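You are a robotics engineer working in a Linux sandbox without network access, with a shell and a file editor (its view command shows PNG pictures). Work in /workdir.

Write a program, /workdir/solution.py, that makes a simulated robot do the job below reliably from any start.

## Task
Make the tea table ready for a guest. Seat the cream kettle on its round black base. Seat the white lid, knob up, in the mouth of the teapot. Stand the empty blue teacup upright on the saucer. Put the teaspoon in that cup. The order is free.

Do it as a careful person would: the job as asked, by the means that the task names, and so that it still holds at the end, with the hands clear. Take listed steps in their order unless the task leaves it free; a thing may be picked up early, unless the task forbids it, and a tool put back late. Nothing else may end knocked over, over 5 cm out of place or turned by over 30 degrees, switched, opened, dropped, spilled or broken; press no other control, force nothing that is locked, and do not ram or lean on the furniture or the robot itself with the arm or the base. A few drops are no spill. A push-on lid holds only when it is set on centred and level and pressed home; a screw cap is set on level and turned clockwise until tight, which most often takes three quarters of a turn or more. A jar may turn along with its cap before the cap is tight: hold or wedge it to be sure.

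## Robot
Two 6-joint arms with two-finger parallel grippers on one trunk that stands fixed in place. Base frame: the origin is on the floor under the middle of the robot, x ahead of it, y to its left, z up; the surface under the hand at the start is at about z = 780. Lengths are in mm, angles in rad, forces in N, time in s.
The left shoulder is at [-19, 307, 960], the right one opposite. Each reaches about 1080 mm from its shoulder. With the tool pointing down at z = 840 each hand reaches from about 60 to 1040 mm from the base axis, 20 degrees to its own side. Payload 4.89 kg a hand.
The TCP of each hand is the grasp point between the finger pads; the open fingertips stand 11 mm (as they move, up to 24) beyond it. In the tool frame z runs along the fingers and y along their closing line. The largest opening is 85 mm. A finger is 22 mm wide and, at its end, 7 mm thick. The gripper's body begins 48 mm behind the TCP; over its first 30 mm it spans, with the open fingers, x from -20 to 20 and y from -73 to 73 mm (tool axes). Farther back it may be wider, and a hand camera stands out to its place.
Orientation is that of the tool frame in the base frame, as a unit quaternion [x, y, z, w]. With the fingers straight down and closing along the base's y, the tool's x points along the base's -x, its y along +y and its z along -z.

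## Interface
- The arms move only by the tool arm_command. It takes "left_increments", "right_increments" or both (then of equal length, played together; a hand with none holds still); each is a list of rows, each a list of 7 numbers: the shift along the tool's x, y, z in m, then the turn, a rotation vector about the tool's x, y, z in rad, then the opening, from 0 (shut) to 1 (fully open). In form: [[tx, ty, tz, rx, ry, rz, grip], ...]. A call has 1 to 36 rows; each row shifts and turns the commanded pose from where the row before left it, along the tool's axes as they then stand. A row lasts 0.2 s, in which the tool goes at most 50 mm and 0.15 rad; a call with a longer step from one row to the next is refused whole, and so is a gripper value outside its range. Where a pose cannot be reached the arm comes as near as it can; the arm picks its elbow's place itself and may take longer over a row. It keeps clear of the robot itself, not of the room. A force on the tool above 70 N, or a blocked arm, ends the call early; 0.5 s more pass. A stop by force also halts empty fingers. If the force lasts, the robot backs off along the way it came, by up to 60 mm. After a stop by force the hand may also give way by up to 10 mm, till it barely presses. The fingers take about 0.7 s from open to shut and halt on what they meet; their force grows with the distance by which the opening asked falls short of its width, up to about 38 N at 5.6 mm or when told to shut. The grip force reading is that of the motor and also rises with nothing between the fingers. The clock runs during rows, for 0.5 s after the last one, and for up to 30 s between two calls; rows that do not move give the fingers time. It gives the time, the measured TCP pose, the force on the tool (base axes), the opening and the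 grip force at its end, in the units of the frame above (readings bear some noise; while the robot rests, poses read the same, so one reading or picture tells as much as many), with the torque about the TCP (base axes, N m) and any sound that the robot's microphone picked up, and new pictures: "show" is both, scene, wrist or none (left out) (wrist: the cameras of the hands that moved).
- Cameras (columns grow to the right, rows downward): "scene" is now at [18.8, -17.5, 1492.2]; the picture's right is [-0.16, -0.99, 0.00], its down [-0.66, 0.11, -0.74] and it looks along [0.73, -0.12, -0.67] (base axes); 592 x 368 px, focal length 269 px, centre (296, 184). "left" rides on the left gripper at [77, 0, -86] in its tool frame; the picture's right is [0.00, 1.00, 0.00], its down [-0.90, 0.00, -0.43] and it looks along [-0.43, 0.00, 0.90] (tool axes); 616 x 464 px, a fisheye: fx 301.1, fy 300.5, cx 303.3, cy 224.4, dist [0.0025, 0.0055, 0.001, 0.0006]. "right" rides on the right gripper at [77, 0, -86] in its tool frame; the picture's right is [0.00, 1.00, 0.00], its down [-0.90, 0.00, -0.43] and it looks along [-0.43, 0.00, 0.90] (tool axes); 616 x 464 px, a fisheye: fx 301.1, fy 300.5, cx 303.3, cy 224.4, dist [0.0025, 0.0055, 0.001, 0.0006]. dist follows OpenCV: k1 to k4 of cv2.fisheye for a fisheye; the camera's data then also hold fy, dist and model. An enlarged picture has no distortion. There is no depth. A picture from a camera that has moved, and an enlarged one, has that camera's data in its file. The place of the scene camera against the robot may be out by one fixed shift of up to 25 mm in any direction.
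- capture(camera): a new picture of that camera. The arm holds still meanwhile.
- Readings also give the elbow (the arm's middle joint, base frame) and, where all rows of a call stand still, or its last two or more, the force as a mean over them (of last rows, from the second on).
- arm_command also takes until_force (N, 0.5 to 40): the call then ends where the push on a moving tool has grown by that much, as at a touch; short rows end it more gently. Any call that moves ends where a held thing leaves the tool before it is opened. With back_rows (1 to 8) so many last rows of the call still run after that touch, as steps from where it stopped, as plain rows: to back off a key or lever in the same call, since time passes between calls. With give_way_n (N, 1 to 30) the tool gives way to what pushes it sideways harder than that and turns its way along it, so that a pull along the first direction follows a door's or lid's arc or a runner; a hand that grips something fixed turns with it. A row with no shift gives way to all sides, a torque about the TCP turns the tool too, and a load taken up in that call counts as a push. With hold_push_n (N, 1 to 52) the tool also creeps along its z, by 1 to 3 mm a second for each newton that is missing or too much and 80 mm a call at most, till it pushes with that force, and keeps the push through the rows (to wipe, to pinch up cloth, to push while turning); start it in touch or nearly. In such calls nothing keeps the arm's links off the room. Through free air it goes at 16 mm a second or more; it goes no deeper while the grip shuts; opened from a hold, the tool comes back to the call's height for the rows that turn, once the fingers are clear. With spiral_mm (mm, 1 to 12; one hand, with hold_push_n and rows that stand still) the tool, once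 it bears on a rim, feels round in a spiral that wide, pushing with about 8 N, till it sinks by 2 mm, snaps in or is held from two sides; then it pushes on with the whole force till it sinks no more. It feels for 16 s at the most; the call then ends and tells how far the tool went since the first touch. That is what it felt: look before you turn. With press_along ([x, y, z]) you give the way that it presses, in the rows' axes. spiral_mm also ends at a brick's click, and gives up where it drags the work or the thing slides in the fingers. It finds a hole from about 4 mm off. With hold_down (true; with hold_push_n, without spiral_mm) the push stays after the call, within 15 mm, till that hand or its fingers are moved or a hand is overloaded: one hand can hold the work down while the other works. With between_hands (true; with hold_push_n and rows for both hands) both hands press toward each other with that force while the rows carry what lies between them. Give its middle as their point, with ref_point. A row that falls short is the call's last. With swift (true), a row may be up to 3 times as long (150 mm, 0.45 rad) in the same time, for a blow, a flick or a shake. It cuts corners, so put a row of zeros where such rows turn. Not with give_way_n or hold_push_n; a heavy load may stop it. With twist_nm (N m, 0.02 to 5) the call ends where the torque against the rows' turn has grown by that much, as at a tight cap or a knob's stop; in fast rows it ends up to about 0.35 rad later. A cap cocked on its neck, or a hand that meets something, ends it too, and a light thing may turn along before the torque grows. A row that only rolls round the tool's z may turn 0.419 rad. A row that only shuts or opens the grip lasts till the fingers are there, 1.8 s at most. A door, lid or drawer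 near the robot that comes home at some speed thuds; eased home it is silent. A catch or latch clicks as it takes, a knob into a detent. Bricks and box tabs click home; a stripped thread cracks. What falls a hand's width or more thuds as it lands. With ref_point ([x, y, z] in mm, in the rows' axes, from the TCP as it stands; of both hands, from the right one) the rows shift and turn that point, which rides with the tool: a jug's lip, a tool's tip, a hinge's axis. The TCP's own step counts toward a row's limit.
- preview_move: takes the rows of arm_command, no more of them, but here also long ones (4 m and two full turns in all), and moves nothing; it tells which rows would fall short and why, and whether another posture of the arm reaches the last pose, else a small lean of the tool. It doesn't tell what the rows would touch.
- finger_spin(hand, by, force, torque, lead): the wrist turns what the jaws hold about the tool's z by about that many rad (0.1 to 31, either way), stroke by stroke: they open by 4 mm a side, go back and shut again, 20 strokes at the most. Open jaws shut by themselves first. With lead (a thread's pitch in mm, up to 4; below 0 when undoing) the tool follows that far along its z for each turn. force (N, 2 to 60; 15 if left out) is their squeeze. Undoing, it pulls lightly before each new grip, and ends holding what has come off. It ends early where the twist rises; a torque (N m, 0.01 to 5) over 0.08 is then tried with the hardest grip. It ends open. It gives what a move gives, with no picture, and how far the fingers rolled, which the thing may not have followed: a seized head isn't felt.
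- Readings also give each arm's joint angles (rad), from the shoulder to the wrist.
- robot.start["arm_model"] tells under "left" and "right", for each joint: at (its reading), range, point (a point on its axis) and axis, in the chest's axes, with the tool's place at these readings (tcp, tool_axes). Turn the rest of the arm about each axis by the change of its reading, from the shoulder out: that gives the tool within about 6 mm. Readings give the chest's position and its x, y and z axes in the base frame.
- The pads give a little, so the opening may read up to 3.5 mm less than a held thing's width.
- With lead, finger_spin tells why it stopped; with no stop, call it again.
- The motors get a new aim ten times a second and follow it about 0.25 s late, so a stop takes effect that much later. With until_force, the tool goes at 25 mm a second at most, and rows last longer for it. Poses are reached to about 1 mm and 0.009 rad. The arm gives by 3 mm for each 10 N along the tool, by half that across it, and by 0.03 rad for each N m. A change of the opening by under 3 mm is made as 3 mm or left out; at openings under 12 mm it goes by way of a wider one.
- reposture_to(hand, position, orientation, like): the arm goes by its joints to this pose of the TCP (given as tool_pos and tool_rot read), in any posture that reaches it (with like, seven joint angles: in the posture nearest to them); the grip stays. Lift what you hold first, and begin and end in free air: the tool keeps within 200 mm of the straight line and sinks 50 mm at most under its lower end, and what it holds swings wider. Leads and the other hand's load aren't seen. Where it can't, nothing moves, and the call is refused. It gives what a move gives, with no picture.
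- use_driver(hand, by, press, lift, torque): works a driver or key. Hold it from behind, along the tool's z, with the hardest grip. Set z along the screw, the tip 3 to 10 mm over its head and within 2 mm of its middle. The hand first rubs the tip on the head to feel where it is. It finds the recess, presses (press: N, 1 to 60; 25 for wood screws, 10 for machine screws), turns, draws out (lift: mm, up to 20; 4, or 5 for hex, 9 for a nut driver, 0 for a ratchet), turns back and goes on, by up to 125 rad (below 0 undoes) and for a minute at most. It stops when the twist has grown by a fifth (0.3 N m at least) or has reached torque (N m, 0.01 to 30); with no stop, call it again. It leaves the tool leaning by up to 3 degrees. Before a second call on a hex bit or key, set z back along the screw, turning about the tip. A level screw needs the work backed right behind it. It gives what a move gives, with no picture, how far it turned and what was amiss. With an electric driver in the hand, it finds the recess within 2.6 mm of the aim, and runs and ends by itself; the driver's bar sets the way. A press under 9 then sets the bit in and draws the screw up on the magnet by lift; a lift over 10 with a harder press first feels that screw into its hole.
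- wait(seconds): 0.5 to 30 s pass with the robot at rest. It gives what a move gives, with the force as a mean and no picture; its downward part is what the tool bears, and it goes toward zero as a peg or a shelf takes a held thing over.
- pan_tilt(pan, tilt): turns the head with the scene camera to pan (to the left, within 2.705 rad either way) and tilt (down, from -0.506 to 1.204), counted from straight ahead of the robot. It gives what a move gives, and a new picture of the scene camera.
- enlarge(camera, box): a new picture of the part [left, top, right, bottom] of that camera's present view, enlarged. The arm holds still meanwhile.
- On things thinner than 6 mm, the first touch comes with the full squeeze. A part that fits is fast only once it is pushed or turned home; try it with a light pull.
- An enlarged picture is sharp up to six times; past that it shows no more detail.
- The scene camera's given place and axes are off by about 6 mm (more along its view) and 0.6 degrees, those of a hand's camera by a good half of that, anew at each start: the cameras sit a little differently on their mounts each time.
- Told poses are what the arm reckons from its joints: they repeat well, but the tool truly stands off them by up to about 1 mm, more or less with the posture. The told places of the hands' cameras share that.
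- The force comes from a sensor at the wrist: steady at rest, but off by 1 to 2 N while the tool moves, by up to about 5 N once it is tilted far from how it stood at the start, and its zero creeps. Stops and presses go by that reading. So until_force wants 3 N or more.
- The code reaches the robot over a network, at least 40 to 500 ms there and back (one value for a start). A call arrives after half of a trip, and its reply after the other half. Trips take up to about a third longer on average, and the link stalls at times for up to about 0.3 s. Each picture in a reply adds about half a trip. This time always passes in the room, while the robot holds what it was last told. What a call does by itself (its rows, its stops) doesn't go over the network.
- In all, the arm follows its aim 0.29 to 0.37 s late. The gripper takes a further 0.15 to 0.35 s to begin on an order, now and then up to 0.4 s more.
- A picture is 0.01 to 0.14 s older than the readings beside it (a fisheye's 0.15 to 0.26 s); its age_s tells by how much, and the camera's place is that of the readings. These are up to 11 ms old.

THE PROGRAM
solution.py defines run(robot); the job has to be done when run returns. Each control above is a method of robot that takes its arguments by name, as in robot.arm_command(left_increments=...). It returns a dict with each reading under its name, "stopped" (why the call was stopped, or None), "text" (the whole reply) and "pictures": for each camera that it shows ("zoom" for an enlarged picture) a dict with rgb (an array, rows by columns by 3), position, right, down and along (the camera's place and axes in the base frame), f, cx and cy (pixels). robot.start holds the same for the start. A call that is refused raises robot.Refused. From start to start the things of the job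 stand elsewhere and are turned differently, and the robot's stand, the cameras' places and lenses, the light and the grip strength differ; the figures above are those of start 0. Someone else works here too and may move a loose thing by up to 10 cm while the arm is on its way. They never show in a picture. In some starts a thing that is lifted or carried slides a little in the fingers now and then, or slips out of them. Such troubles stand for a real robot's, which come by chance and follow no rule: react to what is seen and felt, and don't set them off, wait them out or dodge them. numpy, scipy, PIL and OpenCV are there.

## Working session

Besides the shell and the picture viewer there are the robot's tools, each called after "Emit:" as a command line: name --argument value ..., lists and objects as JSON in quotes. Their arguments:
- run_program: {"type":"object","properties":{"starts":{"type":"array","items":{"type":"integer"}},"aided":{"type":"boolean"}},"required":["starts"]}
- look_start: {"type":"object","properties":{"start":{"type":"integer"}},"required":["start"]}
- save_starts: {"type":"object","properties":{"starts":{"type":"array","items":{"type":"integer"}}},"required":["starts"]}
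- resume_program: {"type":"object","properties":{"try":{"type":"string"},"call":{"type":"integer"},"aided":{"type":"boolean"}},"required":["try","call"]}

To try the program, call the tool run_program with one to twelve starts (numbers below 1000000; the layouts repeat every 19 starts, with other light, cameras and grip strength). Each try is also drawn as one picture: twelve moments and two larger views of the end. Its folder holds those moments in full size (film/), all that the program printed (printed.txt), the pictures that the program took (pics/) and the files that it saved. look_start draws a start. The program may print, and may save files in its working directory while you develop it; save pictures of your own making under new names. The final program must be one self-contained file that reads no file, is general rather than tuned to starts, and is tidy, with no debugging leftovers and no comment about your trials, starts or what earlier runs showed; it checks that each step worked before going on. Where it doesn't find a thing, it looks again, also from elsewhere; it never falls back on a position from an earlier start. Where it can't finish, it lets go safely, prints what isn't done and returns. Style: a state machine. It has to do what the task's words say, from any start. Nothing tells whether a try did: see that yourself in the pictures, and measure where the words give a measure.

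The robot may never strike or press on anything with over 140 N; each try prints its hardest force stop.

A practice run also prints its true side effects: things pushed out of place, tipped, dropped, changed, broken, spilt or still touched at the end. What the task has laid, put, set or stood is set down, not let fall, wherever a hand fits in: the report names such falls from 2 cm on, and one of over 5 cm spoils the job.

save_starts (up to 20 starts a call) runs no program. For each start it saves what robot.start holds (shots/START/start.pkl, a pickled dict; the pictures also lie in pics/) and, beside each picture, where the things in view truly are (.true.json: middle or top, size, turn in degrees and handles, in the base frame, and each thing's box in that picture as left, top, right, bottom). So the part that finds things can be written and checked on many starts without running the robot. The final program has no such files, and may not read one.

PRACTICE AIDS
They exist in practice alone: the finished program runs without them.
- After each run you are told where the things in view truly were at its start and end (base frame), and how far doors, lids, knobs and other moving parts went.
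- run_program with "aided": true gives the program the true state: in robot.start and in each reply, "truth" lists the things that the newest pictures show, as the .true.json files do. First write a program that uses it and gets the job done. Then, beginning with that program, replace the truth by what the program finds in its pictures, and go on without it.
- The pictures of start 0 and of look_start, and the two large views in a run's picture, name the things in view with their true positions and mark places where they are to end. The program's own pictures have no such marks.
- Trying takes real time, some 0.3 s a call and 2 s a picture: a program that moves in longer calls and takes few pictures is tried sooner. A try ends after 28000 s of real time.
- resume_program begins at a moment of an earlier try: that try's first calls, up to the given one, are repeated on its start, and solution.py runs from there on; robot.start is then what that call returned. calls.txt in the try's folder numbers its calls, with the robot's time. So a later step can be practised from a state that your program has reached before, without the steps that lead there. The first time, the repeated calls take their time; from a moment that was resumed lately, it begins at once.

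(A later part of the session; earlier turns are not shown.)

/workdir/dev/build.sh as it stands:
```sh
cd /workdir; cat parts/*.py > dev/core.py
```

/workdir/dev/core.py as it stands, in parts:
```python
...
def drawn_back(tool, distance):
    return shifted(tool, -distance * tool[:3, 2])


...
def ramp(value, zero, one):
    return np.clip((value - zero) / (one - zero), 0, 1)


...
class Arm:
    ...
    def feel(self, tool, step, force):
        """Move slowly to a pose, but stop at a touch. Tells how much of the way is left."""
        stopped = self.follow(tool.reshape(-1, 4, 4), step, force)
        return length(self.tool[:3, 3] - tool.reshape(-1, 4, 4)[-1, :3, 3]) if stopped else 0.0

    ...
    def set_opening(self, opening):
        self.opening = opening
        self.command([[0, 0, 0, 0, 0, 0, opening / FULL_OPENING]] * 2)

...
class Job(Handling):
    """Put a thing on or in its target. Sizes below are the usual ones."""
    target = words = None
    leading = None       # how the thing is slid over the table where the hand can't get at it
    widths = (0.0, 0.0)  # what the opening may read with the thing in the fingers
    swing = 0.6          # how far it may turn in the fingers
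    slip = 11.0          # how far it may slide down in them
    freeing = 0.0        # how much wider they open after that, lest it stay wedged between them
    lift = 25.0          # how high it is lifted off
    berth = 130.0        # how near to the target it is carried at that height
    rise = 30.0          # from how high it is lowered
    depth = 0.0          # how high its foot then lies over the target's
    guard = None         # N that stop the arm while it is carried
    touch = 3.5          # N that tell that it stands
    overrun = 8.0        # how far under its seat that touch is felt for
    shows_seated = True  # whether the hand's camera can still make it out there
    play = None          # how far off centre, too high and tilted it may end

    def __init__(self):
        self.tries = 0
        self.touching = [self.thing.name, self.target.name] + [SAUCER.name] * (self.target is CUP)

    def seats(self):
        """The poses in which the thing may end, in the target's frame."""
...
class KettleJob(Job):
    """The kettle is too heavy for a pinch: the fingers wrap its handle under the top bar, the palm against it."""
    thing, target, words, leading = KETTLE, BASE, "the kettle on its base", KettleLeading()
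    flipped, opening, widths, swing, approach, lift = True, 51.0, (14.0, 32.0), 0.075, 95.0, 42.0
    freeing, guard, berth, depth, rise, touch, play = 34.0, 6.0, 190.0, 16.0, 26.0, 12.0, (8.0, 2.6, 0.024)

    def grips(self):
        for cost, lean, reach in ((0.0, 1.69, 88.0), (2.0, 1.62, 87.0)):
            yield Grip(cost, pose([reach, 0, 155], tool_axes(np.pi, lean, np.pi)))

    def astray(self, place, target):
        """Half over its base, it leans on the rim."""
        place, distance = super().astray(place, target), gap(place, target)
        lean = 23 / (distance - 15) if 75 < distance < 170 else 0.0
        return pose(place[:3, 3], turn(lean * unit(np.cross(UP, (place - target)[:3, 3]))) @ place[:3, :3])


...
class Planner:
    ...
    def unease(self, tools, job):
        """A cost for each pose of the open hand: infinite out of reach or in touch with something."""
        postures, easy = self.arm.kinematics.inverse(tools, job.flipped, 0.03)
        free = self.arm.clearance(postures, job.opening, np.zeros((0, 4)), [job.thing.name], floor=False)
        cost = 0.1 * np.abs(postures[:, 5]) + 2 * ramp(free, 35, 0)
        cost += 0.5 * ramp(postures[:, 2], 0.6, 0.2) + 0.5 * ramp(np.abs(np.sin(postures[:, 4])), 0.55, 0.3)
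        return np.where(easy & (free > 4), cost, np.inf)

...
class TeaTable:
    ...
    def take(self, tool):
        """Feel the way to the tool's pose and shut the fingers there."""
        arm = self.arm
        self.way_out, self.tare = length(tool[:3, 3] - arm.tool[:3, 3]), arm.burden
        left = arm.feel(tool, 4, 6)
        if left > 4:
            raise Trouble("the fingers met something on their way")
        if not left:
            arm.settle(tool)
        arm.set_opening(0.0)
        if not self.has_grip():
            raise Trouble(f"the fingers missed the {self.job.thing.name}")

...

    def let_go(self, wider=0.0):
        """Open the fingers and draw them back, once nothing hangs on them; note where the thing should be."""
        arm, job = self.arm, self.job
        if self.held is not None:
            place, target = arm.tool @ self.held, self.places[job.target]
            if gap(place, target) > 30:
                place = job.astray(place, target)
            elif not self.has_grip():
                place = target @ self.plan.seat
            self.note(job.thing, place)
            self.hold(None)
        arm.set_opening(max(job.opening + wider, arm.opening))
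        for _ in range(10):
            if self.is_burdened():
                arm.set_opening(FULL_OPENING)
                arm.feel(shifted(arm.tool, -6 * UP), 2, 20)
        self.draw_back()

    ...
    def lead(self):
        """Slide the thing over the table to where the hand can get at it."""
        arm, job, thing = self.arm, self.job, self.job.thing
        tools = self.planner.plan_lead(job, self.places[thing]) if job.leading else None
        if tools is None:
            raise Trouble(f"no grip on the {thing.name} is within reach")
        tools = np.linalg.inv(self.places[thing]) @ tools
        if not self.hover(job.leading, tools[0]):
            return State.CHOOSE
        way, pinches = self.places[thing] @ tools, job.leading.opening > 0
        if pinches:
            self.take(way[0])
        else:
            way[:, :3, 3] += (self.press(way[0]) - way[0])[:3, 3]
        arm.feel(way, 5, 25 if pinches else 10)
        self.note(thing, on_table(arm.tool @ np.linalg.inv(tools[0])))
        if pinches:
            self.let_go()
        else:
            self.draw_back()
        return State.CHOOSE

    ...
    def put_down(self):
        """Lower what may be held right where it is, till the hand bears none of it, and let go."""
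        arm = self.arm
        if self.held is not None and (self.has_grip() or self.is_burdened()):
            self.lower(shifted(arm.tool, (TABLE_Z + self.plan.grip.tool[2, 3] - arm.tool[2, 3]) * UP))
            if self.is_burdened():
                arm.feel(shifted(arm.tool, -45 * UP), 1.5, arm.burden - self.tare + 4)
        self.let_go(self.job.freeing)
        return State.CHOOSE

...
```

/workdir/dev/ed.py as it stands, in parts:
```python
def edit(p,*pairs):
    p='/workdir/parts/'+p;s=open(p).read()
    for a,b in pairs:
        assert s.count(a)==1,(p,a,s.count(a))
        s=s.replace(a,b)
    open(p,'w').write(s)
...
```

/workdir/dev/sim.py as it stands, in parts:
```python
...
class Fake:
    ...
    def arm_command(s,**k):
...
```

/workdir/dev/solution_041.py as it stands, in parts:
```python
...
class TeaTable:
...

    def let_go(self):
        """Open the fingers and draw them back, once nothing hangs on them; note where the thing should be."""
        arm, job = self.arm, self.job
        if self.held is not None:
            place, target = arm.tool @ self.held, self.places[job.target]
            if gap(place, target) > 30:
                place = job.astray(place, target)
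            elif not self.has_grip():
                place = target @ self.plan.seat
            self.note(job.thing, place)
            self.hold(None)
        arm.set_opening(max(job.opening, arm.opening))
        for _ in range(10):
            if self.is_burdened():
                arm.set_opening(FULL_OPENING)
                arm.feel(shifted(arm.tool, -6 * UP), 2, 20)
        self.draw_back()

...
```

Emit:
resume_program --try "041_start335" --call 230 --aided true

```text
start 335: the program ran to its end; ended at 449 s after 23 calls; force stops 0; side effects: none; picture: runs/047_start335/film.png
truly, at the start (base frame, mm): kettle middle [904.0, -597.0, 938.0], turned 45.0 degrees; kettle base middle [1018.0, -351.0, 851.0], turned 117.0 degrees; teapot lid middle [776.0, -509.0, 860.0], turned 144.0 degrees; teapot middle [889.0, -37.0, 899.0], turned 129.0 degrees; floral teacup middle [598.0, -346.0, 868.0], turned -54.0 degrees; floral saucer middle [486.0, -202.0, 849.0], turned 122.0 degrees; teaspoon middle [834.0, -237.0, 847.0], turned -133.0 degrees; floral teacup middle [511.0, -12.0, 868.0], turned 45.0 degrees; Q key middle [419.0, -654.0, 841.0], slid to -0.0 (shut 0.0, open 6.0); A key middle [397.0, -644.0, 833.0], slid to -0.0 (shut 0.0, open 6.0); Z key middle [375.0, -633.0, 825.0], slid to -0.0 (shut 0.0, open 6.0); milk jug middle [617.0, 65.0, 890.0], turned 45.0 degrees; W key middle [404.0, -669.0, 841.0], slid to -0.0 (shut 0.0, open 6.0); S key middle [382.0, -658.0, 833.0], slid to -0.0 (shut 0.0, open 6.0); X key middle [360.0, -648.0, 825.0], slid to -0.0 (shut 0.0, open 6.0); E key middle [389.0, -684.0, 841.0], slid to -0.0 (shut 0.0, open 6.0)
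truly, at the end (base frame, mm): kettle middle [870.0, -549.0, 938.0], turned 146.0 degrees; kettle base middle [1018.0, -351.0, 851.0], turned 117.0 degrees; teapot lid middle [887.0, -34.0, 969.0], turned 158.0 degrees; teapot middle [889.0, -37.0, 899.0], turned 129.0 degrees; floral teacup middle [493.0, -210.0, 873.0], turned -46.0 degrees; floral saucer middle [486.0, -202.0, 849.0], turned 122.0 degrees; teaspoon middle [508.0, -178.0, 896.0], turned -133.0 degrees; kettle lid middle [893.0, -565.0, 1039.0], turned to -0.0 degrees (shut 0.0, open 82.0); kettle switch middle [904.0, -455.0, 862.0], turned to 0.0 degrees (shut 0.0, open 14.0); milk jug middle [617.0, 65.0, 890.0], turned 45.0 degrees; floral teacup middle [511.0, -12.0, 868.0], turned 45.0 degrees
truly, parts that move: Q key slides from 0 (shut) to 6 (open) mm: -0 at the start, -0 to -0 on the way, -0 at the end; A key slides from 0 (shut) to 6 (open) mm: -0 at the start, -0 to -0 on the way, -0 at the end; Z key slides from 0 (shut) to 6 (open) mm: -0 at the start, -0 to -0 on the way, -0 at the end; W key slides from 0 (shut) to 6 (open) mm: -0 at the start, -0 to -0 on the way, -0 at the end; S key slides from 0 (shut) to 6 (open) mm: -0 at the start, -0 to -0 on the way, -0 at the end; X key slides from 0 (shut) to 6 (open) mm: -0 at the start, -0 to -0 on the way, -0 at the end; E key slides from 0 (shut) to 6 (open) mm: -0 at the start, -0 to -0 on the way, -0 at the end; kettle lid turns from 0 (shut) to 82 (open) degrees: -0 at the start, -0 to -0 on the way, -0 at the end
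 [[832.3, -522.6, 1025.6], [-2.0, 2.9, -1.0], [0.11, 0.18, -0.12]] [([874.0, -551.0, 943.0], [839.0, 1048.0])]
 [[831.9, -523.3, 1024.7], [-1.0, 3.0, -2.0], [0.07, 0.11, -0.22]] [([874.0, -551.0, 943.0], [839.0, 1048.0])]
 [[830.9, -522.7, 1025.5], [-1.7, 3.0, -2.0], [0.04, 0.08, -0.16]] [([874.0, -551.0, 943.0], [839.0, 1046.0])]
 [[829.0, -521.6, 1026.0], [-2.9, 3.9, -1.0], [0.08, 0.13, -0.19]] [([872.0, -550.0, 941.0], [839.0, 1042.0])]
 [[828.6, -521.0, 1026.6], [-1.9, 2.6, 2.6], [0.17, 0.28, -0.1]] [([870.0, -549.0, 938.0], [840.0, 1036.0])]
 [[827.7, -520.8, 1025.5], [0.0, 1.2, 1.9], [0.14, 0.24, -0.09]] [([870.0, -549.0, 938.0], [840.0, 1036.0])]
 [[827.0, -519.4, 1024.4], [0.2, 1.2, 1.6], [0.11, 0.19, -0.09]] [([870.0, -549.0, 938.0], [840.0, 1036.0])]
 [[824.9, -518.7, 1024.4], [0.2, 1.1, 1.9], [0.13, 0.24, -0.09]] [([870.0, -549.0, 938.0], [840.0, 1036.0])]
 [[824.2, -517.5, 1024.3], [0.0, 1.3, 1.7], [0.12, 0.21, -0.08]] [([870.0, -549.0, 938.0], [840.0, 1036.0])]
 [[822.6, -517.0, 1024.5], [0.5, 1.4, 1.8], [0.14, 0.21, -0.13]] [([870.0, -549.0, 938.0], [840.0, 1036.0])]
 [[821.6, -516.8, 1024.5], [0.3, 1.7, 1.6], [0.15, 0.2, -0.15]] [([870.0, -549.0, 938.0], [840.0, 1036.0])]
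```

```bash
cd /workdir && cat > solution.py <<'E'
def run(robot):
    def say(s):
        r = robot.capture(camera="right")
        print((s["stopped"] or "")[:90], [s["right_" + k] for k in ("tool_pos", "contact_force")], [(t["centre"], t["foot_top_z"]) for t in r.get("truth", []) if t["name"] == "kettle"])
    say(robot.arm_command(right_increments=[[0, 0, 0, 0, 0, 0, .6]] * 2))
    say(robot.arm_command(right_increments=[[0, 0, -0.001, 0, 0, 0, .6]] * 30, until_force=8))
    say(robot.arm_command(right_increments=[[0, 0, -0.005, 0, 0, 0, .6]] * 13, until_force=8))
E
cat /tmp/sim.txt | cut -c1-160
```

```text
L0 seed 0 none OK calls 120 rows 819 cpu 3 cup:345@35 spoon:135@123 lid:177@134 lead-kettle kettle:193@42 
L1 seed 1 none OK calls 120 rows 775 cpu 2 cup:133@35 spoon:134@124 lid:175@134 lead-kettle kettle:193@42 
L2 seed 2 none OK calls 120 rows 785 cpu 3 cup:135@35 spoon:158@124 lid:178@134 lead-kettle kettle:198@42 
L3 seed 3 none OK calls 118 rows 718 cpu 2 cup:137@35 spoon:130@124 lid:183@134 lead-kettle kettle:191@42 
L4 seed 4 none OK calls 119 rows 730 cpu 2 cup:130@35 spoon:159@123 lid:177@134 lead-kettle kettle:194@42 
L5 seed 5 none OK calls 119 rows 796 cpu 3 cup:132@35 spoon:154@124 lid:180@134 lead-kettle kettle:196@42 
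L6 seed 6 none OK calls 119 rows 771 cpu 2 cup:133@35 spoon:140@124 lid:178@134 lead-kettle kettle:194@42 
L7 seed 7 none OK calls 107 rows 705 cpu 2 cup:146@35 spoon:133@124 lid:186@133 kettle:210@42 
L8 seed 8 none OK calls 119 rows 787 cpu 3 cup:136@35 spoon:136@123 lid:189@134 lead-kettle kettle:199@42 
L9 seed 9 none OK calls 119 rows 786 cpu 3 cup:134@35 spoon:131@123 lid:182@134 lead-kettle kettle:191@42 
L10 seed 10 none OK calls 107 rows 667 cpu 2 cup:137@35 spoon:145@123 lid:177@134 kettle:194@42 
L11 seed 11 none OK calls 117 rows 737 cpu 2 cup:140@35 lead-spoon spoon:133@124 lid:217@134 kettle:201@42 
L12 seed 12 none OK calls 122 rows 856 cpu 4 cup:134@35 spoon:135@124 lid:176@134 lead-kettle kettle:196@42 
L13 seed 13 none OK calls 107 rows 689 cpu 2 cup:136@35 spoon:166@124 lid:182@134 kettle:193@42 
L14 seed 14 none OK calls 156 rows 1147 cpu 12 cup:138@35 lead-spoon lead-spoon spoon:136@124 lid:182@134 lead-kettle lead-kettle kettle:193@42 
L15 seed 15 none OK calls 120 rows 816 cpu 3 cup:290@35 spoon:135@123 lid:177@133 lead-kettle kettle:194@42 
L16 seed 16 none OK calls 120 rows 846 cpu 5 cup:143@35 spoon:152@123 lid:176@134 lead-kettle kettle:190@42 
L17 seed 17 none OK calls 120 rows 790 cpu 3 cup:140@35 spoon:139@125 lid:170@134 lead-kettle kettle:192@42 
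L18 seed 18 none OK calls 107 rows 699 cpu 2 cup:137@35 spoon:134@124 lid:178@134 kettle:191@42 
```

Emit:
resume_program --try "041_start335" --call 230 --aided true

```text
start 335: the program ran to its end; ended at 443 s after 6 calls; force stops 0; side effects: none; picture: runs/048_start335/film.png
truly, at the start (base frame, mm): kettle middle [904.0, -597.0, 938.0], turned 45.0 degrees; kettle base middle [1018.0, -351.0, 851.0], turned 117.0 degrees; teapot lid middle [776.0, -509.0, 860.0], turned 144.0 degrees; teapot middle [889.0, -37.0, 899.0], turned 129.0 degrees; floral teacup middle [598.0, -346.0, 868.0], turned -54.0 degrees; floral saucer middle [486.0, -202.0, 849.0], turned 122.0 degrees; teaspoon middle [834.0, -237.0, 847.0], turned -133.0 degrees; floral teacup middle [511.0, -12.0, 868.0], turned 45.0 degrees; Q key middle [419.0, -654.0, 841.0], slid to -0.0 (shut 0.0, open 6.0); A key middle [397.0, -644.0, 833.0], slid to -0.0 (shut 0.0, open 6.0); Z key middle [375.0, -633.0, 825.0], slid to -0.0 (shut 0.0, open 6.0); milk jug middle [617.0, 65.0, 890.0], turned 45.0 degrees; W key middle [404.0, -669.0, 841.0], slid to -0.0 (shut 0.0, open 6.0); S key middle [382.0, -658.0, 833.0], slid to -0.0 (shut 0.0, open 6.0); X key middle [360.0, -648.0, 825.0], slid to -0.0 (shut 0.0, open 6.0); E key middle [389.0, -684.0, 841.0], slid to -0.0 (shut 0.0, open 6.0)
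truly, at the end (base frame, mm): kettle middle [870.0, -549.0, 938.0], turned 146.0 degrees; kettle base middle [1018.0, -351.0, 851.0], turned 117.0 degrees; teapot lid middle [887.0, -34.0, 969.0], turned 158.0 degrees; teapot middle [889.0, -37.0, 899.0], turned 129.0 degrees; floral teacup middle [493.0, -210.0, 873.0], turned -46.0 degrees; floral saucer middle [486.0, -202.0, 849.0], turned 122.0 degrees; teaspoon middle [508.0, -178.0, 896.0], turned -133.0 degrees; kettle lid middle [892.0, -565.0, 1039.0], turned to -0.0 degrees (shut 0.0, open 82.0); kettle switch middle [904.0, -455.0, 862.0], turned to 0.0 degrees (shut 0.0, open 14.0); milk jug middle [617.0, 65.0, 890.0], turned 45.0 degrees; Q key middle [419.0, -654.0, 841.0], slid to -0.0 (shut 0.0, open 6.0); floral teacup middle [511.0, -12.0, 868.0], turned 45.0 degrees
truly, parts that move: Q key slides from 0 (shut) to 6 (open) mm: -0 at the start, -0 to -0 on the way, -0 at the end; A key slides from 0 (shut) to 6 (open) mm: -0 at the start, -0 to -0 on the way, -0 at the end; Z key slides from 0 (shut) to 6 (open) mm: -0 at the start, -0 to -0 on the way, -0 at the end; W key slides from 0 (shut) to 6 (open) mm: -0 at the start, -0 to -0 on the way, -0 at the end; S key slides from 0 (shut) to 6 (open) mm: -0 at the start, -0 to -0 on the way, -0 at the end; X key slides from 0 (shut) to 6 (open) mm: -0 at the start, -0 to -0 on the way, -0 at the end; E key slides from 0 (shut) to 6 (open) mm: -0 at the start, -0 to -0 on the way, -0 at the end; kettle lid turns from 0 (shut) to 82 (open) degrees: -0 at the start, -0 to -0 on the way, -0 at the end
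 [[832.3, -522.6, 1025.6], [-2.0, 2.9, -1.0]] [([874.0, -551.0, 943.0], [839.0, 1048.0])]
stopped in row 8 (right hand): the force on the tool changed by as much as was asked; the  [[828.1, -520.9, 1026.1], [0.7, 1.1, 2.1]] [([870.0, -549.0, 938.0], [840.0, 1036.0])]
 [[774.9, -484.4, 1017.5], [0.0, 0.9, 1.9]] [([870.0, -549.0, 938.0], [840.0, 1036.0])]
```

```bash
cd /workdir && PYTHONPATH=dev python - <<'E'
from ed import *
edit('60_jobs.py',('''    freeing = 0.0        # how much wider they open after that, lest it stay wedged between them
''',''),
('''    shows_seated = True  #''','''    easing = 0.0         # how far the hand leaves it at a crawl, in case it leans on the palm
    shows_seated = True  #'''),
('''    freeing, guard, berth, depth, rise, touch, play = 34.0, 6.0, 190.0, 16.0, 26.0, 12.0, (8.0, 2.6, 0.024)''',
'''    guard, berth, depth, rise, touch, easing, play = 6.0, 190.0, 16.0, 26.0, 12.0, 30.0, (8.0, 2.6, 0.024)'''),
('''        cost = 0.1 * np.abs(postures[:, 5]) + 2 * ramp(free, 35, 0)
''','''        roll = np.abs(postures[:, 5])
        cost = 0.1 * roll + 0.3 * ramp(self.arm.kinematics.high[5] - roll, 0.13, 0.03) + 2 * ramp(free, 35, 0)
'''))
edit('70_machine.py',('    def let_go(self, wider=0.0):','    def let_go(self):'),
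('arm.set_opening(max(job.opening + wider, arm.opening))','arm.set_opening(max(job.opening, arm.opening))'),
('self.let_go(self.job.freeing)','self.let_go()'),
('''        arm = self.arm
        self.way_out = arm.feel(drawn_back(arm.tool, self.way_out), 5, 8)
''','''        arm, clear = self.arm, drawn_back(self.arm.tool, self.way_out)
        if self.job.easing:
            arm.feel(drawn_back(arm.tool, min(self.job.easing, self.way_out)), 1, 8)
        self.way_out = arm.feel(clear, 5, 8)
'''))
E
grep -n -A3 'def ramp' parts/10_head.py; sh dev/build.sh; cp dev/core.py solution.py; awk 'length>120' solution.py | wc -l
(OMP_NUM_THREADS=1 timeout 500 python dev/sim.py 0 19 > /tmp/sim1.txt 2>&1 & OMP_NUM_THREADS=1 timeout 500 python dev/sim.py 19 38 spoon,kettle > /tmp/sim2.txt 2>&1; wait); grep -c ' OK ' /tmp/sim1.txt /tmp/sim2.txt; grep -v ' OK ' /tmp/sim1.txt /tmp/sim2.txt | cut -c1-220 | head; grep -h -E '^L14' /tmp/sim1.txt /tmp/sim2.txt | cut -c1-220
```

```text
0
/tmp/sim1.txt:19
/tmp/sim2.txt:38
L14 seed 14 none OK calls 148 rows 1163 cpu 11 cup:138@35 lead-spoon spoon:137@123 lid:183@133 lead-kettle lead-kettle kettle:192@42 
L14 seed 33 spoon OK calls 142 rows 1079 cpu 10 cup:138@35 lead-spoon lead-spoon spoon:136@123 lid:181@134 lead-kettle kettle:190@42 
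L14 seed 33 kettle OK calls 154 rows 1199 cpu 12 cup:138@35 lead-spoon spoon:135@124 lid:181@134 lead-kettle lead-kettle lead-kettle kettle:190@42 
```

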